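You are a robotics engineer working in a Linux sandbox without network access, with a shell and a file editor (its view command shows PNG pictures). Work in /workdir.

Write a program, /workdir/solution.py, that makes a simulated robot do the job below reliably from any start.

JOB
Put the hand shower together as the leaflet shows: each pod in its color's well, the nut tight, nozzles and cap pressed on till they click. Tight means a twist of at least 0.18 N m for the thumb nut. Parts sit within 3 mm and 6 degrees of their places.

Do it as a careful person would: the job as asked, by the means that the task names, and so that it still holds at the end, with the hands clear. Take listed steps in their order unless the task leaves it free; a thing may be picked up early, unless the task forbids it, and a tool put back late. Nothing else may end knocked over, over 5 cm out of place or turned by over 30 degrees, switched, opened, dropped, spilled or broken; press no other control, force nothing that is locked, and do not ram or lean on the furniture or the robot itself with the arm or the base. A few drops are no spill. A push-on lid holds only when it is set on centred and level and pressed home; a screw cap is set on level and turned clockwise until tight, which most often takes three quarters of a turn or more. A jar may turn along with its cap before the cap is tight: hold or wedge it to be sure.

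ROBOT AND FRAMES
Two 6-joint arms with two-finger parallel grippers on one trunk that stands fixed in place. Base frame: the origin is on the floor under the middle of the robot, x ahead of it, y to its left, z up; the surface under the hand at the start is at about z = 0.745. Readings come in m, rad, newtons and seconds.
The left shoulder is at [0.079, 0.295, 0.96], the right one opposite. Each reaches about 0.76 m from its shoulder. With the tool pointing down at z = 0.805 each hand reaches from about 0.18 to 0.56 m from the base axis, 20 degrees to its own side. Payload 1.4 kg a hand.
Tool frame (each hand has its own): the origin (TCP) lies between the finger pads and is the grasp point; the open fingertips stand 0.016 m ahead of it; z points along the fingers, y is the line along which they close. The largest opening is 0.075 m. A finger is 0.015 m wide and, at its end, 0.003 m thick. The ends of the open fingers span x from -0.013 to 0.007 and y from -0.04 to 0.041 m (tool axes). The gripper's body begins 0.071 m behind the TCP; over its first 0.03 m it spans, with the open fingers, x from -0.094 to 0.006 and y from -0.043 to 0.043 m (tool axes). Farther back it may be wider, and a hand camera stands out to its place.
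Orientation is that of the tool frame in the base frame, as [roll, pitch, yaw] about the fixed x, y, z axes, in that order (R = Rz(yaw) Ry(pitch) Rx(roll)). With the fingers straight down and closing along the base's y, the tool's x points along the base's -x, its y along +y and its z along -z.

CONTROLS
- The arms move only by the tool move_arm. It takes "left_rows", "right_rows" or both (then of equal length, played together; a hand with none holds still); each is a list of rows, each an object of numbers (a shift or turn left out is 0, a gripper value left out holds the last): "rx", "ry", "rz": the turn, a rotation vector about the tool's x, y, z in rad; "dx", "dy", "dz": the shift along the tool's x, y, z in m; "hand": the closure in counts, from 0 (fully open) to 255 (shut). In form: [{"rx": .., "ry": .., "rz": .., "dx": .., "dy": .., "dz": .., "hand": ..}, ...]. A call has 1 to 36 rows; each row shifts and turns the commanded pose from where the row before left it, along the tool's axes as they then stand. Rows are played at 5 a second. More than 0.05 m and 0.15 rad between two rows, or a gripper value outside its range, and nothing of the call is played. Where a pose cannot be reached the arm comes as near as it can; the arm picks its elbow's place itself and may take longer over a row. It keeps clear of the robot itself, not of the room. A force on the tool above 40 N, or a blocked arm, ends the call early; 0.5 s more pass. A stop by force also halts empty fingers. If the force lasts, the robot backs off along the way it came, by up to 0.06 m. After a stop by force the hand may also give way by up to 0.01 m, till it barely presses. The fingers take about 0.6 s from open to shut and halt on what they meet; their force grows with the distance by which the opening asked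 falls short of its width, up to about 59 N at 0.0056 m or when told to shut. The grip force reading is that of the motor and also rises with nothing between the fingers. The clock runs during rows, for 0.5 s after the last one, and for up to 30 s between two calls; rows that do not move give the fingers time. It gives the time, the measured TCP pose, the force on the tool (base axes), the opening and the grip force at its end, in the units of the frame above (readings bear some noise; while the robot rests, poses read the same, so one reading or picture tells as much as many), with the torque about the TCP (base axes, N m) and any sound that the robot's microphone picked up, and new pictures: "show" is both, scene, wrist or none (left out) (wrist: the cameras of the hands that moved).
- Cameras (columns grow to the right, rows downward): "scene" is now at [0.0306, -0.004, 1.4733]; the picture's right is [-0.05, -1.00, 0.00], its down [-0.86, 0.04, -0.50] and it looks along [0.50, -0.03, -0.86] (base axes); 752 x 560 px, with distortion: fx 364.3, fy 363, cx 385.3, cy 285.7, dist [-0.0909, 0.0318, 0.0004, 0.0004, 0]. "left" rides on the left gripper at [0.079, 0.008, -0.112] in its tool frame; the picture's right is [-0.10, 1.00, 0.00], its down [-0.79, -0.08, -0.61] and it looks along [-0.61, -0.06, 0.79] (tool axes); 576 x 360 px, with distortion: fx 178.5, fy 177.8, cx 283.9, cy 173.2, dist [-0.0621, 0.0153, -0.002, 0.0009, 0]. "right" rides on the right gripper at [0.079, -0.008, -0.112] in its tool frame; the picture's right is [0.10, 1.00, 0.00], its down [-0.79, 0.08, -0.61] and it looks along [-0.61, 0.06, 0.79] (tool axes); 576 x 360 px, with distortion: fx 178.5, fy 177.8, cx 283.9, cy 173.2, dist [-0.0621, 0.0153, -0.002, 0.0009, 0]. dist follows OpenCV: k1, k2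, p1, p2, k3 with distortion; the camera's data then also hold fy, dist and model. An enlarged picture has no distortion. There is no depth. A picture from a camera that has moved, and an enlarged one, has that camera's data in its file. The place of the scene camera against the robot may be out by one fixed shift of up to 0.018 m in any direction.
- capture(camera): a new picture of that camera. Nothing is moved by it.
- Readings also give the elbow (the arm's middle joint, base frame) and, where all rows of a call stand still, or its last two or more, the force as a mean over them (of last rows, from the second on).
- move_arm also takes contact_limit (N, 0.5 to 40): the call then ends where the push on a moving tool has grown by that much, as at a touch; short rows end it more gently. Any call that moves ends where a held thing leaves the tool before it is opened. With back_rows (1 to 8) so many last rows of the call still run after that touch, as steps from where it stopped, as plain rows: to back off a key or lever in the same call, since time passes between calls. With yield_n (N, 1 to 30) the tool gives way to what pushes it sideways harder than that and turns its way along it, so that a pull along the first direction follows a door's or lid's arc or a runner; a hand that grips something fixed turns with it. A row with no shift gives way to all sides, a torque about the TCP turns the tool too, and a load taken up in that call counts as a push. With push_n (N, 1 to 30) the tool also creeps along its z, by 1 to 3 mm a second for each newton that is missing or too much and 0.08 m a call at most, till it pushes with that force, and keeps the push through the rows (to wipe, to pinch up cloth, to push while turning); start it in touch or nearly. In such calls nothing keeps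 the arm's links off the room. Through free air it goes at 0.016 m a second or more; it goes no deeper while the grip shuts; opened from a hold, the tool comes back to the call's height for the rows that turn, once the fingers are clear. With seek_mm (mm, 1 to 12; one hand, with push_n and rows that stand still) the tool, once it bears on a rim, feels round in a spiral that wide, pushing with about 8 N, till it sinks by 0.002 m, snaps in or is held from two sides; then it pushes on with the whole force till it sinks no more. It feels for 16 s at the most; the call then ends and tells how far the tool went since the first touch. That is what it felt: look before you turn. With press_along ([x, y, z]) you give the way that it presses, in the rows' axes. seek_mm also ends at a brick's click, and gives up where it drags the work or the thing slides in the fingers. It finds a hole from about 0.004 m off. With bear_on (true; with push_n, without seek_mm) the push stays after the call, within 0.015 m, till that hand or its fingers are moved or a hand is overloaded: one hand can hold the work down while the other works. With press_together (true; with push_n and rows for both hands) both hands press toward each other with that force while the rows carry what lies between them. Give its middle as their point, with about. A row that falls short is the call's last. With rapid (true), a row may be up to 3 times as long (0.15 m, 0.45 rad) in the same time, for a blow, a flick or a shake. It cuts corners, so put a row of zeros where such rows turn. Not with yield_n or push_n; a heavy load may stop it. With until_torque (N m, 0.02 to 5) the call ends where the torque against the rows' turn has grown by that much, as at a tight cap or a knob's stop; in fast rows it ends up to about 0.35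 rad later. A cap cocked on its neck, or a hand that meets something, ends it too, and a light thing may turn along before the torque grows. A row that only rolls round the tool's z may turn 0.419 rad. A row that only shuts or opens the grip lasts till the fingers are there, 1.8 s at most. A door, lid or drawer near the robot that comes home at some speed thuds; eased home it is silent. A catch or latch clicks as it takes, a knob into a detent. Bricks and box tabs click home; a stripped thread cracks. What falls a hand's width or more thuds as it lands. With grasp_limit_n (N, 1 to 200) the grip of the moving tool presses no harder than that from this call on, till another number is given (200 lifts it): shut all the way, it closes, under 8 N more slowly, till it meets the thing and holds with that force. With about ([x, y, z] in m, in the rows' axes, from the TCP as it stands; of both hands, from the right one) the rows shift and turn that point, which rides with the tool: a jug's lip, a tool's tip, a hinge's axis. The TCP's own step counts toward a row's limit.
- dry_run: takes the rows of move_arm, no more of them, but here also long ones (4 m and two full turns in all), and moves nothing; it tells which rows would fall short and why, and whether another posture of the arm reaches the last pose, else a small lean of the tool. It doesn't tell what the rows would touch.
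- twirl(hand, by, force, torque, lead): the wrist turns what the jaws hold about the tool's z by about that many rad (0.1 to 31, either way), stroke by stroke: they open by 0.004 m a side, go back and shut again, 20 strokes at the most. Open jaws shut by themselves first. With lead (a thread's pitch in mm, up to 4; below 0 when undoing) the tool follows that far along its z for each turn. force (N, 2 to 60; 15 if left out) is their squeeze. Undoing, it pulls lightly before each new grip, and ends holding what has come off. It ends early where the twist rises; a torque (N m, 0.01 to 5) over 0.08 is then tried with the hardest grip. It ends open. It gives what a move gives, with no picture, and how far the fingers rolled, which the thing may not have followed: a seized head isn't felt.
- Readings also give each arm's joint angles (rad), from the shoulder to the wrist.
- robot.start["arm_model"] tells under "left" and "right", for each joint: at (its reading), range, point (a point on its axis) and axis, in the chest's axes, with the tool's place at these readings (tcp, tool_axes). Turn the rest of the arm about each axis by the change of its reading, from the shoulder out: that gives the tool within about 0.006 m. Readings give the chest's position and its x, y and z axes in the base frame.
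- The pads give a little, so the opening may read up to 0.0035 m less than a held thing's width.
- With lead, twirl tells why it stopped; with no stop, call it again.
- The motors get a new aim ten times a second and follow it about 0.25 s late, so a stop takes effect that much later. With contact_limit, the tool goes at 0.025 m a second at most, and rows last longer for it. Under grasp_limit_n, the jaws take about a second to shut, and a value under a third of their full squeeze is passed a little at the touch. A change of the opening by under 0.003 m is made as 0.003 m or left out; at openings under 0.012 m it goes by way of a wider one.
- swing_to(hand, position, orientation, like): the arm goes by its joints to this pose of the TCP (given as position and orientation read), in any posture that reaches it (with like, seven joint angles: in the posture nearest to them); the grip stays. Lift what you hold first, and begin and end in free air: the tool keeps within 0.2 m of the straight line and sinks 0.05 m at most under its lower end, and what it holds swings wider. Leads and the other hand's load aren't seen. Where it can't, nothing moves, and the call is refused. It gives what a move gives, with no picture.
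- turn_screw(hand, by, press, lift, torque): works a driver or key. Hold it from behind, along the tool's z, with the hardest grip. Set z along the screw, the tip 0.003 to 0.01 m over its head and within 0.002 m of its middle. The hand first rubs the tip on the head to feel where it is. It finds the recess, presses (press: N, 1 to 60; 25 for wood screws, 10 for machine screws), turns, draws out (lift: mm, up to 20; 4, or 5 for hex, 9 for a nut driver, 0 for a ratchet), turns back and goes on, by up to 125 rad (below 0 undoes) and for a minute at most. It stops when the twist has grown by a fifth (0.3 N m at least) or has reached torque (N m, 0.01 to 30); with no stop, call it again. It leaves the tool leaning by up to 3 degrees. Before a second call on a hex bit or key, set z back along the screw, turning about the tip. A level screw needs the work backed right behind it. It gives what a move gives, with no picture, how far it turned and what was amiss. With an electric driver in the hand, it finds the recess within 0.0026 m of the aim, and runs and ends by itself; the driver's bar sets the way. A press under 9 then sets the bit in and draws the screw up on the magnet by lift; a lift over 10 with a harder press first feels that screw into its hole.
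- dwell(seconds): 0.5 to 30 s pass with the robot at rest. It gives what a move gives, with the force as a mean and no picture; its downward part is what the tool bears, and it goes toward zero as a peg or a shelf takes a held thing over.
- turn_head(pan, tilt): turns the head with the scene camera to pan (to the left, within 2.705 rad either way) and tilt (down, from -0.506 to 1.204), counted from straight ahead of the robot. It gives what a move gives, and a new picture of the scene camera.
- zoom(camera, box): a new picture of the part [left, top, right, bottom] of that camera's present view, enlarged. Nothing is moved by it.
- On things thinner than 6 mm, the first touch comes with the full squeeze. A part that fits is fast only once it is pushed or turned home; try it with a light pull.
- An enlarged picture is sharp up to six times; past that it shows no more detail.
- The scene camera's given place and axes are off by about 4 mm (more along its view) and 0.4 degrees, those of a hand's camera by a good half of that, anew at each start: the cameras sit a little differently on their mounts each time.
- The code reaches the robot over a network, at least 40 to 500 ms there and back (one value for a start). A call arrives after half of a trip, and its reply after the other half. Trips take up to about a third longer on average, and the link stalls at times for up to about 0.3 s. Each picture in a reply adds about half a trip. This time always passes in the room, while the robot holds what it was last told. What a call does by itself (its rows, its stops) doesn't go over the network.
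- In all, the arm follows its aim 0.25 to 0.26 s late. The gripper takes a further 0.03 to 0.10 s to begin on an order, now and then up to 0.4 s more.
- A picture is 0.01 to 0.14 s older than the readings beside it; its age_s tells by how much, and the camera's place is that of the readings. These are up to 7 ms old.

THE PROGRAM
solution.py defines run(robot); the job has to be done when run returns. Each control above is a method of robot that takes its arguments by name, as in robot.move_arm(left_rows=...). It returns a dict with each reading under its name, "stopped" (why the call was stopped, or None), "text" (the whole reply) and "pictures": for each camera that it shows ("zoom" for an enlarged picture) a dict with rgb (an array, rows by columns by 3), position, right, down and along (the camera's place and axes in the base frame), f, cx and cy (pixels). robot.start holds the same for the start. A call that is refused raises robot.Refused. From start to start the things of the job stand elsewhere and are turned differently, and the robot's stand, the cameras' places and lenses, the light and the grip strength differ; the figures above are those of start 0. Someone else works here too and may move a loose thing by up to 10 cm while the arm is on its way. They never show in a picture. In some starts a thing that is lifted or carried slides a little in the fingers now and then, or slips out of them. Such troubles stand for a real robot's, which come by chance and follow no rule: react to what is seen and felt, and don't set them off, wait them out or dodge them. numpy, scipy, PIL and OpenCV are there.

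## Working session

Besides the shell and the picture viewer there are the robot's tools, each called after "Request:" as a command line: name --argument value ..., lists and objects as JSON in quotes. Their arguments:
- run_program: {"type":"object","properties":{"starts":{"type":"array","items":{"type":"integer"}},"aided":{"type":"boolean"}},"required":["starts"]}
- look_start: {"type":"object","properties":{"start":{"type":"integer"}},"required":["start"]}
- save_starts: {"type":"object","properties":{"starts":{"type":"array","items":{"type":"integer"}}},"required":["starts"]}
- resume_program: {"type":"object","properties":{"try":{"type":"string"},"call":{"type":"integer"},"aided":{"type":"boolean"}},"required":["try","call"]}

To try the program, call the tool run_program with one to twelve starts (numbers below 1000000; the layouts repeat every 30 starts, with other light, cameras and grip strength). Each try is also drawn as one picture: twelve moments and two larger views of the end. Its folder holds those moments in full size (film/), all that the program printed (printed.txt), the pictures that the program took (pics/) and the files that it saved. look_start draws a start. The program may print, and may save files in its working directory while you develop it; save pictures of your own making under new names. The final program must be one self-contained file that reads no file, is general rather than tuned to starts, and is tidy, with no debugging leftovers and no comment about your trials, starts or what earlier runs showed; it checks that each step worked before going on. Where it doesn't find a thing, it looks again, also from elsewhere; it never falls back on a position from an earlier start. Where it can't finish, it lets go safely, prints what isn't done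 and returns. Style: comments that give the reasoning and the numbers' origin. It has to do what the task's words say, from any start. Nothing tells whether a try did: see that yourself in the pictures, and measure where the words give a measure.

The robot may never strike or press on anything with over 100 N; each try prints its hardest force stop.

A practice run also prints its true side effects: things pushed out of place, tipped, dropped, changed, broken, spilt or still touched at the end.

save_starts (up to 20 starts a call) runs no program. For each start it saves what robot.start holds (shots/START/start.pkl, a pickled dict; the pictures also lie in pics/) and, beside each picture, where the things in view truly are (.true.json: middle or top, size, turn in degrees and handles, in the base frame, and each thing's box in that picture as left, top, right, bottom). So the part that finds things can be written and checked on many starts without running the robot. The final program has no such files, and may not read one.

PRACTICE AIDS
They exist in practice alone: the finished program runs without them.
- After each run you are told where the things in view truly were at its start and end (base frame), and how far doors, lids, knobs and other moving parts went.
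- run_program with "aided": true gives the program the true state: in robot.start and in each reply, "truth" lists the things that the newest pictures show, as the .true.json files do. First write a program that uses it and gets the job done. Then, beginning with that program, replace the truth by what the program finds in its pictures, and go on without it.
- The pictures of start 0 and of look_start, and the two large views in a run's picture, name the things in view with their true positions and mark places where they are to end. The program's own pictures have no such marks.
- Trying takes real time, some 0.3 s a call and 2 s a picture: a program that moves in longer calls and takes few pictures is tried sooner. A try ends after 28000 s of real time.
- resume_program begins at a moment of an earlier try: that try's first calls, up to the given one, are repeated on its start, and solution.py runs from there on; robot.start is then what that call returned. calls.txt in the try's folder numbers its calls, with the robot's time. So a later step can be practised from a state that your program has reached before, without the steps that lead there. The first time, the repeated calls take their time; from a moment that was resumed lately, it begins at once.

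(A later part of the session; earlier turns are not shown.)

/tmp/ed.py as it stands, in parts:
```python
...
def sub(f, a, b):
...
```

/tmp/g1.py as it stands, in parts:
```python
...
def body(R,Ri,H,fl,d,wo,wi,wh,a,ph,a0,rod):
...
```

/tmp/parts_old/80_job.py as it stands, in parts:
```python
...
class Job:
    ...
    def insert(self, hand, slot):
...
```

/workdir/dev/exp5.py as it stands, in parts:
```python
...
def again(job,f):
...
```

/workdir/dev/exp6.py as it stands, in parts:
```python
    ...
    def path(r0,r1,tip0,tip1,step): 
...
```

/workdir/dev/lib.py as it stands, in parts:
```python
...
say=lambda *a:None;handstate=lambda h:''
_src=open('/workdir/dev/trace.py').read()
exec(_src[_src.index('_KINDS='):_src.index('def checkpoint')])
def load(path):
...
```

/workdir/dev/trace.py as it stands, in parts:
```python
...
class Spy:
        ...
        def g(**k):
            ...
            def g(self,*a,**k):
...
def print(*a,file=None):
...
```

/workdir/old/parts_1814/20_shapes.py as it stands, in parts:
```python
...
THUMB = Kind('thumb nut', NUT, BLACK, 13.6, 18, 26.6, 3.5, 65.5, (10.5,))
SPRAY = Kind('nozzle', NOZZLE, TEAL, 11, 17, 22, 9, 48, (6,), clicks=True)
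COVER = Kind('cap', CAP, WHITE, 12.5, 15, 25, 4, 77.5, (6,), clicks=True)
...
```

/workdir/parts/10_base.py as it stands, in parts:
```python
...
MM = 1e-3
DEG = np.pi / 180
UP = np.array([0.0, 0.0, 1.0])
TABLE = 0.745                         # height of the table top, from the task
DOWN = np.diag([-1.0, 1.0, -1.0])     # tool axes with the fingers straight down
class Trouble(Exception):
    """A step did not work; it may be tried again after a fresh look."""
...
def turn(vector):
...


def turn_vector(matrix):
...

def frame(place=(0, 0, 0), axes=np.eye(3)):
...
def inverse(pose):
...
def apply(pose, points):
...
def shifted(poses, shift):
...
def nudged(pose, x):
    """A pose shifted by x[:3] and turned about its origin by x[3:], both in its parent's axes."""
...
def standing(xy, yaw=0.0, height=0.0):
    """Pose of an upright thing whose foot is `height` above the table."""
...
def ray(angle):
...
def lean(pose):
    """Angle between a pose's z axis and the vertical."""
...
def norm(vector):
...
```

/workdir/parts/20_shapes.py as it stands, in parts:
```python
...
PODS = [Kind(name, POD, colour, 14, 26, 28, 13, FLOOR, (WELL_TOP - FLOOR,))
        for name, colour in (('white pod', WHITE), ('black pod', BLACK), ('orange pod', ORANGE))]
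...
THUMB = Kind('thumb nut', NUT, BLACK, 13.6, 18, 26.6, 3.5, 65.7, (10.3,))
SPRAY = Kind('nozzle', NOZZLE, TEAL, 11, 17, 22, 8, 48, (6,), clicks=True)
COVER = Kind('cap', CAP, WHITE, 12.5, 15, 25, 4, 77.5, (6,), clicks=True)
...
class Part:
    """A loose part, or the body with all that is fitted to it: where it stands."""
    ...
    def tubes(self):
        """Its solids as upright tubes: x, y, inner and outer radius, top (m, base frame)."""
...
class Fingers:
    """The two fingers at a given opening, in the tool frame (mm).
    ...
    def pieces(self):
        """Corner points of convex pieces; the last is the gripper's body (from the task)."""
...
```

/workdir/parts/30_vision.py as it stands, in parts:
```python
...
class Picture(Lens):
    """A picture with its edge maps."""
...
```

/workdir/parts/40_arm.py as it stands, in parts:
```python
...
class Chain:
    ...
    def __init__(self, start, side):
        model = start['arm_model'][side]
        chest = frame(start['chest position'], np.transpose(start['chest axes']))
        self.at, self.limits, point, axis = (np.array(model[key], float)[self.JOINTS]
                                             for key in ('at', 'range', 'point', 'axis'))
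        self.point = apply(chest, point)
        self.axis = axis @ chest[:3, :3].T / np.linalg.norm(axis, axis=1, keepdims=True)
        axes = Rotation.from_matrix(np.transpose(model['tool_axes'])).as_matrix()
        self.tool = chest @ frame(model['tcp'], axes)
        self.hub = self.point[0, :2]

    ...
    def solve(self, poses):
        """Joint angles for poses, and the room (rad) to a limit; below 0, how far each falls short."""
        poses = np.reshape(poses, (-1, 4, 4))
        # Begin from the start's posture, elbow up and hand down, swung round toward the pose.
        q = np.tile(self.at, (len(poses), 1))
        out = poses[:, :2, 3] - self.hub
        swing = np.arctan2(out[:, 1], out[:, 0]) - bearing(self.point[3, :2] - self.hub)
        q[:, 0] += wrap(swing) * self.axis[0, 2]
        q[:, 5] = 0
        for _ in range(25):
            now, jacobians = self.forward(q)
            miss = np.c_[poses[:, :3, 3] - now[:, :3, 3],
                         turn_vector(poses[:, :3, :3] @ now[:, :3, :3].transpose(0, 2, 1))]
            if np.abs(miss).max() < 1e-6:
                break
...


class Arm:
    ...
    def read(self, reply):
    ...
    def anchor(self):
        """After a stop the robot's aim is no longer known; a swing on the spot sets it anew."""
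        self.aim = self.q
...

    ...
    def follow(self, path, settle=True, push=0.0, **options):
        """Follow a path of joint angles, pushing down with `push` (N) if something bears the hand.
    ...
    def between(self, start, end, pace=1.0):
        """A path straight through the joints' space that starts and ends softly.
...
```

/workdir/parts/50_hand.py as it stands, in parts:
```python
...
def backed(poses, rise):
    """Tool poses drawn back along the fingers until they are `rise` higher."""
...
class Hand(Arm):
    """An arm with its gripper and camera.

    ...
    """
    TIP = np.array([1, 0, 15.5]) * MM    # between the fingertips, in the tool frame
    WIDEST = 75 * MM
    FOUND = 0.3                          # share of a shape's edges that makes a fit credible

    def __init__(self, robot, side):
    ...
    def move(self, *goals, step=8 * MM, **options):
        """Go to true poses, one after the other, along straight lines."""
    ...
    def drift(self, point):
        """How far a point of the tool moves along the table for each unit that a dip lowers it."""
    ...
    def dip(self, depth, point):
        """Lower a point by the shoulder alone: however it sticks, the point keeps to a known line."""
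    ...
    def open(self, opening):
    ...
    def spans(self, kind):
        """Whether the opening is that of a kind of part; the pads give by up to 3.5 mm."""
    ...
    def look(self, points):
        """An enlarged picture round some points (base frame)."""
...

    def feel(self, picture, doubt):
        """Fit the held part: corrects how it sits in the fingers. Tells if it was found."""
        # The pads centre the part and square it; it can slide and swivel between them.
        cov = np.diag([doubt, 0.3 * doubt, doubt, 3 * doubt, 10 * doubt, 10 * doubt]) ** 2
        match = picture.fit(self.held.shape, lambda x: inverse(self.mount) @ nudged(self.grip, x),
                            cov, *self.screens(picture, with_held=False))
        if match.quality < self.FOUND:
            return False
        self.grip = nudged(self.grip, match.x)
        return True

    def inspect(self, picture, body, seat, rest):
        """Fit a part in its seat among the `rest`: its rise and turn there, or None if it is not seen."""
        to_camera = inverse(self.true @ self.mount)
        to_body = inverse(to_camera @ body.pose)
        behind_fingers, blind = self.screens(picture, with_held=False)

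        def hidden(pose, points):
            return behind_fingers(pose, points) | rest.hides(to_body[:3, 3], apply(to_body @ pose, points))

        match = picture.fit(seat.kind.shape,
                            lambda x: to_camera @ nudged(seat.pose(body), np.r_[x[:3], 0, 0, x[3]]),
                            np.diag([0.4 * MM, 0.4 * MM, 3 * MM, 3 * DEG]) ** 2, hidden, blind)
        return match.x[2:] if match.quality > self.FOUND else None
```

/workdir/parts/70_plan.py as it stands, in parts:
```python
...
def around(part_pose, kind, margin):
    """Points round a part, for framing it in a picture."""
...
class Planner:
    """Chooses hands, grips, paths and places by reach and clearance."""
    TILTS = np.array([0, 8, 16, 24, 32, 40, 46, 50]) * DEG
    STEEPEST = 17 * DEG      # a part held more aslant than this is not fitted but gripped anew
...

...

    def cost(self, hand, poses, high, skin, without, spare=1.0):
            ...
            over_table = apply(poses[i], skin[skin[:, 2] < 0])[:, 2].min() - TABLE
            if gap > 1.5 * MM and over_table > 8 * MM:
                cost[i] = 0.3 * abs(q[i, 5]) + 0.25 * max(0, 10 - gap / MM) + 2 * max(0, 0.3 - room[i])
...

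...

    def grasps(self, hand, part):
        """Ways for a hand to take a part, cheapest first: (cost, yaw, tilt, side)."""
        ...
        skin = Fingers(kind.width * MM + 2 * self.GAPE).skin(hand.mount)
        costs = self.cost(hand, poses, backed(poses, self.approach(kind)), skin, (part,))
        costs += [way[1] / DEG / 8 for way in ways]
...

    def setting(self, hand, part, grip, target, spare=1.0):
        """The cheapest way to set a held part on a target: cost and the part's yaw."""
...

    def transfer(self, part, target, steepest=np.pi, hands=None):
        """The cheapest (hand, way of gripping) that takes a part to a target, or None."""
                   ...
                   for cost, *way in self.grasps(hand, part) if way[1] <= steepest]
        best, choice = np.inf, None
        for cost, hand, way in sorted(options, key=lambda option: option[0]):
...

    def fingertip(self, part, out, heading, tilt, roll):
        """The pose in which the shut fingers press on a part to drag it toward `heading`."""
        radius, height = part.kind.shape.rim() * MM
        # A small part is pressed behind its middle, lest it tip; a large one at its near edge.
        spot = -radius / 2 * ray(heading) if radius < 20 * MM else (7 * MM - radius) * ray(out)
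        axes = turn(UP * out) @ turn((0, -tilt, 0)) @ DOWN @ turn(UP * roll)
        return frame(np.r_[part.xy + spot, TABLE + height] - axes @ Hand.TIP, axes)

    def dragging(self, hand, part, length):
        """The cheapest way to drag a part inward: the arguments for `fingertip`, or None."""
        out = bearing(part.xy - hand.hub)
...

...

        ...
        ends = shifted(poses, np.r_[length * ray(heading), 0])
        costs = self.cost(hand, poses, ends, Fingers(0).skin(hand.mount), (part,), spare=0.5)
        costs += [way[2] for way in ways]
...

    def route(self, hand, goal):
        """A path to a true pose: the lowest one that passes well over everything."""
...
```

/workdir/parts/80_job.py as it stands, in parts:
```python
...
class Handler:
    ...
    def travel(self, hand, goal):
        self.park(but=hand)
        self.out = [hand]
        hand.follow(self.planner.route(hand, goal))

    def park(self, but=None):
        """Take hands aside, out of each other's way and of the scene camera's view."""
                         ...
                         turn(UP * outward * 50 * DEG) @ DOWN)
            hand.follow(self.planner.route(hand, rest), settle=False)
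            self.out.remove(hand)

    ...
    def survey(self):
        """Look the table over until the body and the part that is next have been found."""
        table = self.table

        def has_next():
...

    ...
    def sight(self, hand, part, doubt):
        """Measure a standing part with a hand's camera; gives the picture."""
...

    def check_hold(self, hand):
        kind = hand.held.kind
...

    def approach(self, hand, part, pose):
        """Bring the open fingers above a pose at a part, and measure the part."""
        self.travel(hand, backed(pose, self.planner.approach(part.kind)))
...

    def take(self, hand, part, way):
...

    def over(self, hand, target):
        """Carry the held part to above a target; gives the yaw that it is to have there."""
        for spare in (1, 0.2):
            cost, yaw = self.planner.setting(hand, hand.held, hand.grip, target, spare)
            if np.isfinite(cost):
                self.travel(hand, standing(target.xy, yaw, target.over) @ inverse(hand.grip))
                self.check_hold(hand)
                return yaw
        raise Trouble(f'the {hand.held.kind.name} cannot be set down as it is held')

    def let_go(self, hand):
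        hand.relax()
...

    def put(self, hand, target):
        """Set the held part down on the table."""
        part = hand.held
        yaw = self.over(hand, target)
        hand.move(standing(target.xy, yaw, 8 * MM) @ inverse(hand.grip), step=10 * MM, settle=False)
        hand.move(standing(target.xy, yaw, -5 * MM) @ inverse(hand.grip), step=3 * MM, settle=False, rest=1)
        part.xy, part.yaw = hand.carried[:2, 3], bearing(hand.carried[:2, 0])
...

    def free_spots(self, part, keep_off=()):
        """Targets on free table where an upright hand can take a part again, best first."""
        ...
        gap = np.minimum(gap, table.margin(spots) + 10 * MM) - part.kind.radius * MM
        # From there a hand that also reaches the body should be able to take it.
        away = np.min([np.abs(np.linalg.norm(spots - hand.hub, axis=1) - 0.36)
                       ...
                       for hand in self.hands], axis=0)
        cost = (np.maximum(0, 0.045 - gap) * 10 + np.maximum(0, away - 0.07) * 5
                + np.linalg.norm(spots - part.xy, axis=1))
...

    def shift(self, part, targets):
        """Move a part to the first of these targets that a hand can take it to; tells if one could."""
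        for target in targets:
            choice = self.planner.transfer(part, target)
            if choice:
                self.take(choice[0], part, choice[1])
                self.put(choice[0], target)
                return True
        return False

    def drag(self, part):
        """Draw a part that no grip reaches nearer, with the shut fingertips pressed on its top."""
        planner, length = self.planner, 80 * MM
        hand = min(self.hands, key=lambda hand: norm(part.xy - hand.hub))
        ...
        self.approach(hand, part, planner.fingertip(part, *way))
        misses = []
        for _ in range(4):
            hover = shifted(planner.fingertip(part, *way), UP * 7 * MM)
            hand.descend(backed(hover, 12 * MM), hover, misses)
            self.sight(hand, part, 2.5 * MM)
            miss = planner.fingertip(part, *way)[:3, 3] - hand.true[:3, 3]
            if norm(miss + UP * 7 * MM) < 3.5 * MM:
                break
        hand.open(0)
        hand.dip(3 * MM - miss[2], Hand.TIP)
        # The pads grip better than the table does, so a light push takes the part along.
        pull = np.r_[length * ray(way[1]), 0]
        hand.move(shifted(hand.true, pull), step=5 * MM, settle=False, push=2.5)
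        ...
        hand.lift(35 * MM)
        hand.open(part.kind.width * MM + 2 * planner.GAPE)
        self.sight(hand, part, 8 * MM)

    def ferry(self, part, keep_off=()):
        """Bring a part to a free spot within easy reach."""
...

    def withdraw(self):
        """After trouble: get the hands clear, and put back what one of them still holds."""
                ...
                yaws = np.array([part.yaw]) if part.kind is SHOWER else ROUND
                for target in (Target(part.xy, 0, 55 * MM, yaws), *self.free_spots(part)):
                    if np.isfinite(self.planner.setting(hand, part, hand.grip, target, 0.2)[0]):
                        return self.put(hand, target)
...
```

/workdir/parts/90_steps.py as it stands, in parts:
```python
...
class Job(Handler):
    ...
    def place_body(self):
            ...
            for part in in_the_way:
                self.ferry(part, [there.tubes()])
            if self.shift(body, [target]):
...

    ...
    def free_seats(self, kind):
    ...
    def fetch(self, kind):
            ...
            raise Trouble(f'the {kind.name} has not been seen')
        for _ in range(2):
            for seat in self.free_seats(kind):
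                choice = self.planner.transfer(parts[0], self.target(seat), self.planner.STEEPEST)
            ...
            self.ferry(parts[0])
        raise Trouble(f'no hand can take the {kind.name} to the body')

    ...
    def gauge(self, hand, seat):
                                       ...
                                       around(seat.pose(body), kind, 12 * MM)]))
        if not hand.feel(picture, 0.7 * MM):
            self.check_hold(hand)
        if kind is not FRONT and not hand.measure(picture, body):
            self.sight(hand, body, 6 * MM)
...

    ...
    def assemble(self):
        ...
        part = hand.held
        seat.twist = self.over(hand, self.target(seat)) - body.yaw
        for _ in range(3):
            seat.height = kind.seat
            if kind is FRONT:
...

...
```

```bash
cd /workdir && cat > /tmp/p3.py <<'EOF'
import sys; sys.path.insert(0,'/workdir/dev')
from ed import *
f='20_shapes.py'
sub(f,"11, 17, 22, 8, 48,","11, 17, 22, 9, 48,")

f='40_arm.py'
sub(f,"""        self.point = apply(chest, point)
""","""        # The elbow is straight at 0.24 rad; near there a millimetre swings the joints wildly.
        self.limits[2, 0] = 0.45
        self.point = apply(chest, point)
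""")
sub(f,"""        for _ in range(25):
            now, jacobians""","""        for steps_left in range(25, -1, -1):
            now, jacobians""")
sub(f,"if np.abs(miss).max() < 1e-6:","if np.abs(miss).max() < 1e-6 or not steps_left:")
sub(f,'''"""After a stop the robot's aim is no longer known; a swing on the spot sets it anew."""''',
'''"""A stop of either arm changes the robot's aims; a swing on the spot makes one known again."""''')

f='50_hand.py'
between(f,"    def feel(self","    def inspect(self",'''    def feel(self, picture, doubt):
        """Fit the held part: corrects how it sits in the fingers. Tells if it was found."""
        screens = self.screens(picture, with_held=False)

        def search(doubt, swivel=0.0):
            # The pads centre the part and square it; it can slide and swivel between them.
            def grip(x):
                return nudged(self.PADS, x + (0, 0, 0, 0, swivel, 0)) @ inverse(self.PADS) @ self.grip

            cov = np.diag([doubt, 0.3 * doubt, doubt, 3 * doubt, 20 * doubt, 10 * doubt]) ** 2
            match = picture.fit(self.held.shape, lambda x: inverse(self.mount) @ grip(x), cov, *screens)
            return match.quality, grip(match.x)

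        quality, grip = search(doubt)
        if quality < self.SURE:
            wide = max((search(4 * MM, swivel * DEG) for swivel in range(-60, 61, 12)),
                       key=lambda found: found[0])
            if wide[0] > max(self.SURE, quality + 0.1):
                quality, grip = wide
        if quality > self.FOUND:
            self.grip = grip
        return quality > self.FOUND

''')
sub(f,"""    WIDEST = 75 * MM
""","""    PADS = frame((1 * MM, 0, 10 * MM))   # where the pads bear on a part
    WIDEST = 75 * MM
""")
sub(f,"""    FOUND = 0.3                          # share of a shape's edges that makes a fit credible
""","""    FOUND, SURE = 0.3, 0.42              # shares of a shape's edges that make a fit credible
""")

f='70_plan.py'
sub(f,"TILTS = np.array([0, 8, 16, 24, 32, 40, 46, 50]) * DEG","TILTS = np.array([0, 8, 16, 24, 32, 40, 46, 50, 53]) * DEG")
sub(f,"if gap > 1.5 * MM and over_table > 8 * MM:","if gap > spare * 1.5 * MM and over_table > 8 * MM:")
sub(f,"def grasps(self, hand, part):","def grasps(self, hand, part, spare=1.0):")
sub(f,"backed(poses, self.approach(kind)), skin, (part,))","backed(poses, self.approach(kind)), skin, (part,), spare)")
between(f,"    def transfer(self","        best, choice",'''    def transfer(self, part, target, steepest=np.pi, spare=1.0):
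        """The cheapest (hand, way of gripping) that takes a part to a target, or None."""
        options = [(cost, hand, way) for hand in self.hands
                   for cost, *way in self.grasps(hand, part, spare) if way[1] <= steepest]
''')
between(f,"        # A small part is pressed behind","    def dragging(",'''        # A small part is pressed behind its middle, lest it tip; a large one at its near edge.
        spot = -0.6 * radius * ray(heading) if radius < 20 * MM else (7 * MM - radius) * ray(out)
        axes = turn(UP * out) @ turn((0, -tilt, 0)) @ DOWN @ turn(UP * roll)
        corners = np.vstack(Fingers(0).pieces()[:-1]) @ axes.T
        return frame(np.r_[part.xy + spot, TABLE + height] - corners[corners[:, 2].argmin()], axes)

''')
sub(f,"(part,), spare=0.5)","(part,), spare=0.3)")

f='80_job.py'
sub(f,"""        self.park(but=hand)
        self.out = [hand]
""","""        self.park(but=hand)
        if not self.out:
            hand.anchor()
        self.out = [hand]
""")
sub(f,"hand.follow(self.planner.route(hand, rest), settle=False)","hand.follow(self.planner.route(hand, rest))")
between(f,"    def check_hold(self","    def approach(self",'''    def check_hold(self, hand, picture=None):
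        """Measure how the held part sits in the fingers; it must not have swivelled much."""
        kind, before = hand.held.kind, hand.grip
        if not hand.spans(kind):
            raise Trouble(f'the {kind.name} is not in the fingers')
        found = picture and hand.feel(picture, 0.7 * MM)
        found = found or hand.feel(hand.look(around(hand.carried, kind, 9 * MM)), 1.5 * MM)
        if not found or lean(inverse(before) @ hand.grip) > 8 * DEG:
            raise Trouble(f'the {kind.name} has shifted in the fingers')

''')
sub(f,'''    def approach(self, hand, part, pose):
        """Bring the open fingers above a pose at a part, and measure the part."""''','''    def approach(self, hand, part, pose):
        """Bring the open fingers above a pose at a part, and measure the part."""''')
between(f,"    def over(self","    def let_go(",'''    def over(self, hand, target):
        """Carry the held part to above a target; gives the yaw that it is to have there."""
        for spare in (1, 0.1):
            cost, yaw = self.planner.setting(hand, hand.held, hand.grip, target, spare)
            if np.isfinite(cost):
                self.travel(hand, standing(target.xy, yaw, target.over) @ inverse(hand.grip))
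                return yaw
        raise Trouble(f'the {hand.held.kind.name} cannot be set down as it is held')

''')
sub(f,"""        yaw = self.over(hand, target)
        hand.move(standing""","""        yaw = self.over(hand, target)
        hand.feel(hand.look(around(hand.carried, part.kind, 9 * MM)), 1.5 * MM)
        hand.move(standing""")
between(f,"    def free_spots(self","        table = self.table\n        spots",'''    def free_spots(self, part, hands, keep_off=()):
        """Targets on free table where one of these hands, upright, can take a part; best first."""
''')
between(f,"        # From there a hand that also","        cost = (np.maximum(0, 0.045",'''        away = np.min([np.abs(np.linalg.norm(spots - hand.hub, axis=1) - 0.36) for hand in hands], axis=0)
''')
between(f,"    def shift(self","    def drag(self",'''    def shift(self, part, targets):
        """Move a part to the first of these targets that a hand can take it to; tells if one could."""
        for spare, target in itertools.product((1, 0.3), targets):
            choice = self.planner.transfer(part, target, spare=spare)
            if choice:
                self.take(choice[0], part, choice[1])
                self.put(choice[0], target)
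                return True
        return False

''')
sub(f,"planner, length = self.planner, 80 * MM","planner, length = self.planner, 70 * MM")
sub(f,"""        misses = []
        for _ in range(4):
            hover""","""        hand.open(0)
        misses = []
        for _ in range(6):
            hover""")
sub(f,"""            if norm(miss + UP * 7 * MM) < 3.5 * MM:
                break
        hand.open(0)
        hand.dip(3 * MM - miss[2], Hand.TIP)
""","""            if norm(miss[:2] + miss[2] * hand.drift(Hand.TIP)) < 2 * MM:
                break
        hand.dip(3 * MM - miss[2], Hand.TIP)
""")
sub(f,"""            hover = shifted(planner.fingertip(part, *way), UP * 7 * MM)
""","""            hover = shifted(planner.fingertip(part, *way), np.r_[-hand.drift(Hand.TIP), 1] * 7 * MM)
""")
between(f,"    def ferry(self","    def withdraw(",'''    def ferry(self, part, hands, keep_off=()):
        """Bring a part to a free spot within easy reach of one of these hands."""
        for _ in range(3):
            if self.shift(part, self.free_spots(part, hands, keep_off)):
                return
            self.drag(part)
        raise Trouble(f'the {part.kind.name} cannot be gripped')

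''')
sub(f,"*self.free_spots(part)):","*self.free_spots(part, [hand])):")
sub(f,"hand.grip, target, 0.2)[0]):","hand.grip, target, 0.1)[0]):")
sub(f,"""        hand.open(part.kind.width * MM + 2 * planner.GAPE)
        self.sight(hand, part, 8 * MM)
""","""        self.sight(hand, part, 8 * MM)
""")

f='90_steps.py'
sub(f,"self.ferry(part, [there.tubes()])","self.ferry(part, self.hands, [there.tubes()])")
between(f,"        for _ in range(2):\n            for seat in self.free_seats","        raise Trouble(f'no hand can take",'''        seats = self.free_seats(kind)
        fitter = min(self.hands, key=lambda hand: min(norm(self.target(seat).xy - hand.hub) for seat in seats))
        for _ in range(3):
            for seat in seats:
                choice = self.planner.transfer(parts[0], self.target(seat), self.planner.STEEPEST)
                if choice:
                    self.take(choice[0], parts[0], choice[1])
                    return choice[0], seat
            self.ferry(parts[0], [fitter])
''')
sub(f,"""        if not hand.feel(picture, 0.7 * MM):
            self.check_hold(hand)
""","""        self.check_hold(hand, picture)
""")
sub(f,"""- body.yaw
        for _ in range(3):""","""- body.yaw
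        self.check_hold(hand)
        for _ in range(3):""")
EOF
./py /tmp/p3.py && python3 build.py dev/trace.py && cat > dev/f1.py <<'EOF'
exec(open('/workdir/dev/lib.py').read())
import time
job=load('runs/024_start115/ck_74.pkl');h=job.hands[1]
def pic(d): return Picture(dict(rgb=d['rgb'],position=(0,0,0),right=(1,0,0),down=(0,1,0),along=(0,0,1),f=d['f'][0],fy=d['f'][1],cx=d['c'][0],cy=d['c'][1]))
for n in (87,92,93,96,99):
    d=pickle.load(open('runs/024_start115/fit/%03d.pkl'%n,'rb'));r=d['rec'][0]['hand']
    h.width,h.mount,h.grip=r['width'],r['mount'],r['grip'];h.held=Part(PODS[1],(0,0));g=h.grip;t=time.time()
    qs=[];_f=Picture.fit
    def fit(s,*a,**k): m=_f(s,*a,**k);qs.append(m.quality);return m
    Picture.fit=fit
    ok=h.feel(pic(d),1.5*MM);Picture.fit=_f
    print(n,ok,np.array(qs).round(2),turn_vector(h.grip[:3,:3]@g[:3,:3].T)/DEG,h.grip[:3,3]*1e3,'%.1fs'%(time.time()-t))
EOF
./py dev/f1.py
```

```text
2004 lines
87 True [0.88] [ 0.063  0.893 -0.015] [ 1.186  0.056 29.435] 0.1s
92 True [0.14 0.16 0.2  0.3  0.23 0.16 0.27 0.27 0.48 0.29 0.24 0.25] [-0.386 23.847  1.054] [ 9.361  0.311 26.07 ] 1.4s
93 True [0.14 0.18 0.23 0.3  0.23 0.31 0.27 0.28 0.47 0.29 0.23 0.22] [-0.471 23.862  1.287] [ 9.465  0.361 25.865] 1.4s
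96 True [0.26 0.24 0.23 0.27 0.24 0.26 0.27 0.36 0.85 0.38 0.23 0.21] [-0.314 23.983  0.861] [ 9.747  0.203 25.543] 1.1s
99 True [0.29 0.32 0.21 0.31 0.26 0.25 0.25 0.34 0.87 0.39 0.25 0.21] [-0.332 23.979  0.911] [ 9.735  0.207 25.572] 1.4s
```

```bash
cd /workdir && grep -B7 -A16 "STOPPED" runs/020_start90/log.txt | grep -v TEXT | cut -c1-190 | head -50; grep -l "left the tool" runs/*/log.txt; grep -c "shifted in" runs/0[12]*/log.txt | grep -v ":0"
```

```text
116   178    move to [555.7 234.1  23.5] tcp[554.9 231.2  26.5] F[-3.0  0.6 -0.3] Mz -0.01 w 23.4
117   178    measure spacer ring q0.56 n426 dx [-0.1  0.5  0.0  0.2 -0.6  0.7  0.1 -0.1] at [600.4 212.0] 0.0 err [ 1.6 10.1 -2.7  2.1  0.5]
118   180    move to [555.9 237.4  21.1] tcp[556.3 233.6  25.5] F[0.1 0.0 0.5] Mz 0.02 w 23.4
119   180    measure spacer ring q0.57 n427 dx [ 0.4  0.2 -0.0 -0.2 -0.1  0.1  0.0 -0.0] at [600.8 212.2] 0.0 err [ 1.4 10.0 -2.6  2.1  0.5]
120   182    move to [555.7 236.0  22.4] tcp[556.0 235.0  24.2] F[-3.6 -0.2  1.2] Mz 0.00 w 23.4
121   182    measure spacer ring q0.57 n428 dx [-0.5 -0.9 -0.0  0.2  0.3 -0.1 -0.0 -0.0] at [600.3 211.3] 0.0 err [ 1.6 10.3 -2.6  2.1  0.4]
122   184    shut tcp[558.5 234.8  26.5] F[-0.3  0.0  0.4] Mz 0.01 w 8.0
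123   186     STOPPED stopped in row 6 (left hand): the held thing left the tool; the commanded pose is now the measured one
124   186    !! move Stopped('stopped in row 6 (left hand): the held thing left the tool; the commanded pose is now the measured one')
124   186   !! take Stopped('stopped in row 6 (left hand): the held thing left the tool; the commanded pose is now the measured one')
124   186  !! assemble Stopped('stopped in row 6 (left hand): the held thing left the tool; the commanded pose is now the measured one')
124   186  PRINT Trouble: stopped in row 6 (left hand): the held thing left the tool; the commanded pose is now the measured one.
124   186  withdraw
127   191   move to [558.5 234.7 120.7] tcp[557.7 234.1 122.2] F[-3.1  0.9 -1.1] Mz 0.00 w 10.1
127   191  survey
135   197   find  11 spreader plate@[654.8 389.7] spacer ring@[597.2 210.0] rotor@[376.1 440.6] body@[392.9  24.0] face plate@[ 429.8 -375.6] cap@[ 682.4 -291.6] nozzle@[325.4 -48.3] nozzle@
135   197  assemble
135   197   take left spacer ring@[597.2 210.0] (1.124,0,1)
135   197    approach left spacer ring@[597.2 210.0] (1.124,0,1)
136   210     travel left to [552.3 232.6  57.5] tcp[553.2 232.2  56.9] F[ 3.8  0.5 -0.2] Mz 0.00 w 10.1
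138   211     measure spacer ring q0.57 n453 dx [ 1.1  0.4 -0.0 -0.1 -0.0 -0.6 -0.0 -0.0] at [598.3 210.4] -0.0 err [ 1.5 10.3 -3.2  2.0  0.4]
139   213    move to [553.4 233.0  23.5] tcp[554.7 232.7  28.1] F[-3.7  1.0  0.4] Mz -0.04 w 24.1
140   213    measure spacer ring q0.56 n435 dx [-0.4 -0.5  0.0  0.1  0.2  0.6 -0.0 -0.1] at [597.9 209.9] -0.0 err [ 1.6 10.5 -2.6  2.0  0.4]
runs/020_start90/log.txt
runs/024_start115/log.txt
runs/024_start115/log.txt:7
```

```bash
cd /workdir && ls && wc -l parts/*.py && cat parts/10_base.py parts/20_shapes.py
```

```text
build.py
dev
geo.py
kin.py
mont.py
old
parts
pics
py
runs
shots
solution.py
src
start0
v
   89 parts/10_base.py
  264 parts/20_shapes.py
  193 parts/30_vision.py
  123 parts/35_overview.py
  181 parts/40_arm.py
  249 parts/50_hand.py
   35 parts/60_table.py
  148 parts/70_plan.py
  236 parts/80_job.py
  344 parts/90_steps.py
 1862 total
"""Assemble the hand shower with two soft, sticky arms."""
import contextlib
import itertools
from dataclasses import dataclass

import cv2
import numpy as np
from scipy.spatial import ConvexHull
from scipy.spatial.transform import Rotation

MM = 1e-3
DEG = np.pi / 180
UP = np.array([0.0, 0.0, 1.0])
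TABLE = 0.745                         # height of the table top, from the task
DOWN = np.diag([-1.0, 1.0, -1.0])     # tool axes with the fingers straight down


class Trouble(Exception):
    """A step did not work; it may be tried again after a fresh look."""


class Stopped(Trouble):
    """The robot ended a move early."""


class Hopeless(Exception):
    """The job cannot be finished."""


# ---------------------------------------------------------------- rigid motions

def turn(vector):
    return Rotation.from_rotvec(vector).as_matrix()


def turn_vector(matrix):
    return Rotation.from_matrix(matrix).as_rotvec()


def frame(place=(0, 0, 0), axes=np.eye(3)):
    pose = np.eye(4)
    pose[:3, :3], pose[:3, 3] = axes, place
    return pose


def inverse(pose):
    return frame(-pose[:3, :3].T @ pose[:3, 3], pose[:3, :3].T)


def apply(pose, points):
    return np.asarray(points) @ pose[:3, :3].T + pose[:3, 3]


def shifted(poses, shift):
    poses = np.array(poses)
    poses[..., :3, 3] += shift
    return poses


def nudged(pose, x):
    """A pose shifted by x[:3] and turned about its origin by x[3:], both in its parent's axes."""
    return frame(pose[:3, 3] + x[:3], turn(x[3:]) @ pose[:3, :3])


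def standing(xy, yaw=0.0, height=0.0):
    """Pose of an upright thing whose foot is `height` above the table."""
    return frame((xy[0], xy[1], TABLE + height), turn(UP * yaw))


def ray(angle):
    return np.array([np.cos(angle), np.sin(angle)])


def bearing(vector):
    return float(np.arctan2(vector[1], vector[0]))


def wrap(angle, period=2 * np.pi):
    return (angle + period / 2) % period - period / 2


def lean(pose):
    """Angle between a pose's z axis and the vertical."""
    return float(np.arccos(np.clip(pose[2, 2], -1, 1)))


def norm(vector):
    return float(np.linalg.norm(vector))


# ---------------------------------------------------------------- the parts' shapes

class Shape:
    """Edges that a camera can see on a thing, and the solids that hide edges.

    Given in mm, z up from the thing's foot. tubes: (x, y, inner r, outer r, z0, z1);
    circles: (x, y, r, z); lines: two ends; rods, whose outlines are edges: two ends (x, y, z, r).
    """

    def __init__(self, tubes=(), circles=(), rods=(), lines=()):
        self.tubes = np.array(tubes, float).reshape(-1, 6)
        self.circles = np.array(circles, float).reshape(-1, 4)
        self.rods = np.array(rods, float).reshape(-1, 2, 4)
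        self.lines = np.array(lines, float).reshape(-1, 2, 3)

    def __add__(self, other):
        return Shape(*(np.concatenate([getattr(self, field), getattr(other, field)])
                       for field in ('tubes', 'circles', 'rods', 'lines')))

    def moved(self, x, y, z, yaw=0.0):
        shape = Shape() + self
        for field in vars(shape).values():
            field[..., :2] = field[..., :2] @ turn(UP * yaw)[:2, :2].T + (x, y)
        shape.tubes[:, 4:] += z
        shape.circles[:, 3] += z
        shape.rods[..., 2] += z
        shape.lines[..., 2] += z
        return shape

    def rim(self):
        """Radius and height of the highest of the wide circles."""
        wide = self.circles[self.circles[:, 2] > 0.95 * self.circles[:, 2].max()]
        return wide[wide[:, 3].argmax(), 2:]

    def skin(self):
        """Points (m) round the tubes' rims."""
        return np.array([(*((x, y) + outer * ray(angle)), z) for x, y, _, outer, *ends in self.tubes
                         for angle in np.linspace(0, 2 * np.pi, 4 + int(outer / 3), endpoint=False)
                         for z in ends]) * MM

    def edges(self, eye):
        """Points (m) and directions along the edges that are in sight from `eye`."""
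        points, directions = [], []
        for x, y, radius, z in self.circles:
            count = int(np.clip(6 * radius, 10, 170))
            round_ = ray(np.arange(count) * 2 * np.pi / count).T
            points.append(np.c_[(x, y) + radius * round_, np.full(count, z)])
            directions.append(np.c_[-round_[:, 1], round_[:, 0], np.zeros(count)])
        lines = list(self.lines)
        for rod in self.rods:
            ends, radii = rod[:, :3], rod[:, 3:]
            axis = (ends[1] - ends[0]) / norm(ends[1] - ends[0])
            side = np.cross(axis, eye / MM - ends[0])
            if norm(side) > 1.2 * radii.max():
                forward = radii.mean() / norm(side)
                side /= norm(side)
                for aside in np.sqrt(1 - forward ** 2) * np.array([1, -1]):
                    lines.append(ends + radii * (forward * np.cross(side, axis) + aside * side))
        for start, end in lines:
            count = max(2, int(norm(end - start) / 1.6))
            points.append(start + (np.arange(count)[:, None] + 0.5) / count * (end - start))
            directions.append(np.tile((end - start) / norm(end - start), (count, 1)))
        points, directions = np.vstack(points) * MM, np.vstack(directions)
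        seen = ~self.hides(eye, points)
        return points[seen], directions[seen]

    def hides(self, eye, points, grow=-0.2):
        """Which points lie behind a solid; it is shrunk a little so as not to hide its own edges."""
        points, sight = points / MM, (eye - points) / MM
        rise = np.where(np.abs(sight[:, 2]) < 1e-6, 1e-6, sight[:, 2])
        flat = sight[:, :2]
        hidden = np.zeros(len(points), bool)
        for x, y, inner, outer, z0, z1 in self.tubes:
            ends = (np.array([[z0 - grow], [z1 + grow]]) - points[:, 2]) / rise
            enter, leave = np.maximum(ends.min(0), 0), np.minimum(ends.max(0), 1)
            offset = points[:, :2] - (x, y)
            nearest = -(offset * flat).sum(1) / ((flat * flat).sum(1) + 1e-9)
            along = np.array([np.clip(nearest, enter, np.maximum(enter, leave)), enter, leave])
            radius = np.linalg.norm(offset + along[..., None] * flat, axis=2)
            hidden |= (leave > enter) & (radius[0] < outer + grow) & (radius.max(0) > inner - grow)
        return hidden


def wall(radius, z0, z1):
    return [((0, 0, z0, radius), (0, 0, z1, radius))]


def square(half, z):
    corners = [(half, half, z), (-half, half, z), (-half, -half, z), (half, -half, z)]
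    return [(corners[i - 1], corners[i]) for i in range(4)]


# Sizes in mm, measured by fitting these shapes to enlarged pictures of the parts.
# The body's x axis runs along its handle.
FLOOR, WELL_TOP, RIM, POST_TOP, ROD_TOP = 6.0, 12.5, 22.0, 64.0, 76.0
WELLS = [28 * ray(angle * DEG) for angle in (90, 210, 330)]
HOLES = [35 * ray(angle * DEG) for angle in (0, 90, 180, 270)]

BODY = Shape(
    tubes=[(0, 0, 50.3, 54.75, 0, RIM), (0, 0, 0, 54.75, 0, FLOOR), (0, 0, 0, 4.2, 0, POST_TOP),
           (0, 0, 0, 3, 0, ROD_TOP - 1)] + [(x, y, 14.7, 17.1, FLOOR, WELL_TOP) for x, y in WELLS]
    + [(x, 0, 0, 9.5, 0, 22) for x in range(65, 200, 16)],
    circles=[(0, 0, 54.75, RIM), (0, 0, 51, RIM), (0, 0, 50, FLOOR), (0, 0, 54.75, 3.4),
             (0, 0, 2, ROD_TOP)]
    + [(x, y, r, z) for x, y in WELLS
       for r, z in ((17.1, WELL_TOP), (15.55, WELL_TOP), (17.1, FLOOR), (14.4, FLOOR))],
    rods=wall(3, POST_TOP, ROD_TOP - 2) + [((95, 0, 10.5, 11.5), (185, 0, 10.5, 11.5))],
    lines=square(4, POST_TOP)
    + [((x, y, FLOOR), (x, y, POST_TOP)) for x in (-4, 4) for y in (-4, 4)])
POD = Shape(tubes=[(0, 0, 0, 14, 0, 26)], circles=[(0, 0, 14, 26), (0, 0, 14, 1.2)],
            rods=wall(14, 1.2, 26))
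RING = Shape(tubes=[(0, 0, 45.5, 55, 5, 19), (0, 0, 45.5, 49.5, 0, 19)],
             circles=[(0, 0, 55, 19), (0, 0, 45.5, 19), (0, 0, 55, 5), (0, 0, 45.5, 0)],
             rods=wall(55, 5, 19))
SPREADER = Shape(tubes=[(0, 0, 6.2, 44.5, 0, 3), (0, 0, 6.2, 9.6, 0, 17)],
                 circles=[(0, 0, 44.5, 3), (0, 0, 9.6, 17), (0, 0, 6.2, 17), (0, 0, 9.6, 3)],
                 rods=wall(9.6, 3, 17))
ROTOR = Shape(tubes=[(0, 0, 10.4, 23.6, 0, 13)],
              circles=[(0, 0, 23.6, 13), (0, 0, 13.6, 13), (0, 0, 10.4, 13), (0, 0, 23.6, 0),
                       (0, 0, 10.4, 0)],
              rods=wall(23.6, 0, 13))
FACE = Shape(tubes=[(0, 0, 0, 55, 0, 17), (0, 0, 0, 54, 0, 18), (0, 0, 0, 13, 0, 29.5)],
             circles=[(0, 0, 54, 18), (0, 0, 55, 0), (0, 0, 13, 29.5), (0, 0, 13, 18)]
             + [(x, y, 9, 18) for x, y in HOLES],
             rods=wall(55, 0, 17), lines=square(4.25, 29.5))
NUT = Shape(tubes=[(0, 0, 0, 13.3, 0, 12), (0, 0, 0, 8, 0, 18)],
            circles=[(0, 0, 13.3, 12), (0, 0, 12.3, 0), (0, 0, 8, 18), (0, 0, 8, 12),
                     (0, 0, 3.3, 18)],
            rods=wall(13.3, 0.7, 12) + wall(8, 12, 18))
NOZZLE = Shape(tubes=[(0, 0, 0, 11, 5.3, 15), (0, 0, 0, 8, 0, 16)],
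               circles=[(0, 0, 11, 15), (0, 0, 11, 5.3), (0, 0, 8, 0)],
               rods=wall(11, 5.3, 15) + wall(8, 0, 5.3))
CAP = Shape(tubes=[(0, 0, 0, 12.5, 0, 11.5), (0, 0, 0, 7, 0, 14.5)],
            circles=[(0, 0, 12.5, 11.5), (0, 0, 12.5, 0)], rods=wall(12.5, 0, 11.5))


@dataclass(frozen=True)
class Kind:
    """What is known of a sort of part; lengths in mm."""
    name: str
    shape: Shape
    colour: tuple        # of its top, as red, green and blue over those of the table beside it
    radius: float        # of its footprint
    height: float
    width: float         # between the pads
    tip: float           # height of the fingertips above its foot when it is gripped
    seat: float = 0.0    # height of its foot above the table once it is fitted
    entries: tuple = ()  # heights above the seat at which it passes into something narrow
    offset: float = 0.0  # from its axis to where it is gripped
    symmetry: int = 0    # in how many yaws it looks the same; 0 if it is round
    clicks: bool = False


WHITE, BLACK, CHROME = (1.45,) * 3, (0.42,) * 3, (0.78,) * 3
ORANGE, BLUE, YELLOW = (1.4, 0.87, 0.5), (0.38, 0.58, 1.05), (1.45, 1.3, 0.57)
RED, TEAL = (0.9, 0.33, 0.3), (0.41, 1.02, 1.0)

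SHOWER = Kind('body', BODY, CHROME, 55, ROD_TOP, 8, 30, symmetry=1)
PODS = [Kind(name, POD, colour, 14, 26, 28, 13, FLOOR, (WELL_TOP - FLOOR,))
        for name, colour in (('white pod', WHITE), ('black pod', BLACK), ('orange pod', ORANGE))]
SPACER = Kind('spacer ring', RING, BLUE, 55, 19, 9.5, 8, RIM - 5, (5,), offset=50.25)
PLATE = Kind('spreader plate', SPREADER, YELLOW, 44.5, 17, 19.2, 7, 32, (POST_TOP - 32,))
WHEEL = Kind('rotor', ROTOR, RED, 23.6, 13, 47.2, 4.5, 35, (14,))
FRONT = Kind('face plate', FACE, CHROME, 55, 29.5, 26, 21.5, 36, (26, 14), symmetry=4)
THUMB = Kind('thumb nut', NUT, BLACK, 13.6, 18, 26.6, 3.5, 65.7, (10.3,))
SPRAY = Kind('nozzle', NOZZLE, TEAL, 11, 17, 22, 9, 48, (6,), clicks=True)
COVER = Kind('cap', CAP, WHITE, 12.5, 15, 25, 4, 77.5, (6,), clicks=True)
ORDER = [*PODS, SPACER, PLATE, WHEEL, FRONT, THUMB, *[SPRAY] * 4, COVER]     # as on the leaflet


class Part:
    """A loose part, or the body with all that is fitted to it: where it stands."""

    def __init__(self, kind, xy, yaw=0.0, shape=None):
        self.kind, self.xy, self.yaw = kind, np.array(xy, float), yaw
        self.shape = shape or kind.shape
        self.doubt = 5 * MM      # of its place

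    @property
    def pose(self):
        return standing(self.xy, self.yaw)

    def tubes(self):
        """Its solids as upright tubes: x, y, inner and outer radius, top (m, base frame)."""
        tubes = self.shape.tubes * MM
        tops = apply(self.pose, tubes[:, [0, 1, 5]])
        return np.c_[tops[:, :2], tubes[:, 2:4], tops[:, 2]]


@dataclass(eq=False)
class Seat:
    """A part's place in the body: x, y and the height of its foot (mm), and its yaw there."""
    kind: Kind
    xy: np.ndarray
    height: float
    twist: float = 0.0

    def pose(self, body, height=None):
        """The part's pose there, or at another height (m) above the table."""
        height = self.height * MM if height is None else height
        return body.pose @ frame((*self.xy * MM, height), turn(UP * self.twist))


def assembled(seats):
    return sum((seat.kind.shape.moved(*seat.xy, seat.height, seat.twist) for seat in seats), BODY)


class Fingers:
    """The two fingers at a given opening, in the tool frame (mm).

    Each is a triangular plate, 3 mm thick at its tip. The outline was triangulated from the
    hand camera at several openings. Rows: z, x of the edge toward the camera, x of the far
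    edge, thickness.
    """
    SECTIONS = np.array([(15.5, 6.5, 5, 2.5), (12, 6.8, -2.5, 3), (-14, 8.3, -28, 7),
                         (-45, 10, -58, 17), (-66, 11, -94, 25)])

    def __init__(self, opening):
        self.half = opening / MM / 2

    def corners(self, side, sections=SECTIONS):
        return np.array([(x, side * (self.half + y), z) for z, near, far, thick in sections
                         for x in (near, far) for y in (0, thick)]) * MM

    def pieces(self):
        """Corner points of convex pieces; the last is the gripper's body (from the task)."""
        body = np.array(list(itertools.product((-94, 10), (-62, 62), (-66, -100)))) * MM
        return [self.corners(side, self.SECTIONS[rows]) for side in (1, -1)
                for rows in (slice(0, 3), slice(2, 5))] + [body]

    def hides(self, eye, points):
        hidden = np.zeros(len(points), bool)
        for piece in self.pieces():
            planes = ConvexHull(piece).equations
            outside = points @ planes[:, :3].T + planes[:, 3]
            rate = (eye - points) @ planes[:, :3].T
            crossing = -outside / np.where(np.abs(rate) < 1e-9, 1e-9, rate)
            enter = np.where(rate < 0, crossing, 0).max(1).clip(0)
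            hidden |= enter < np.where(rate >= 0, crossing, 1).min(1).clip(max=1)
        return hidden

    def outline(self):
        """The edges by which the open fingers stand out against the table."""
        lines = []
        for side in (1, -1):
            outer = [(near, side * (self.half + thick), z) for z, near, _, thick in self.SECTIONS]
            inner = [(far, side * self.half, z) for z, _, far, _ in self.SECTIONS]
            end = (outer[0][0], side * (self.half + 0.4), outer[0][2])
            lines += [(outer[0], outer[2]), (outer[2], outer[3]), (outer[0], end), (end, inner[1]),
                      (inner[1], inner[2])]
        return Shape(lines=lines)

    def skin(self, camera):
        """Points over the hand's underside, the camera's housing included, for clearances."""
        z = np.r_[15.5, 12, np.arange(6, -67, -8)]
        near, far, thick = (np.interp(-z, -self.SECTIONS[:, 0], self.SECTIONS[:, i])
                            for i in (1, 2, 3))
        points = [np.c_[near + share * (far - near), side * (self.half + out * thick), z]
                  for side in (1, -1) for share in (0, 0.33, 0.67, 1) for out in (0, 1)]
        points.append([(x, y, -68) for x in np.linspace(-94, 6, 6) for y in np.linspace(-43, 43, 5)])
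        housing = np.array(list(itertools.product((-13, 0, 13), (-13, 0, 13), (-26, 0)))) * MM
        return np.vstack([np.vstack(points) * MM, apply(camera, housing)])
```

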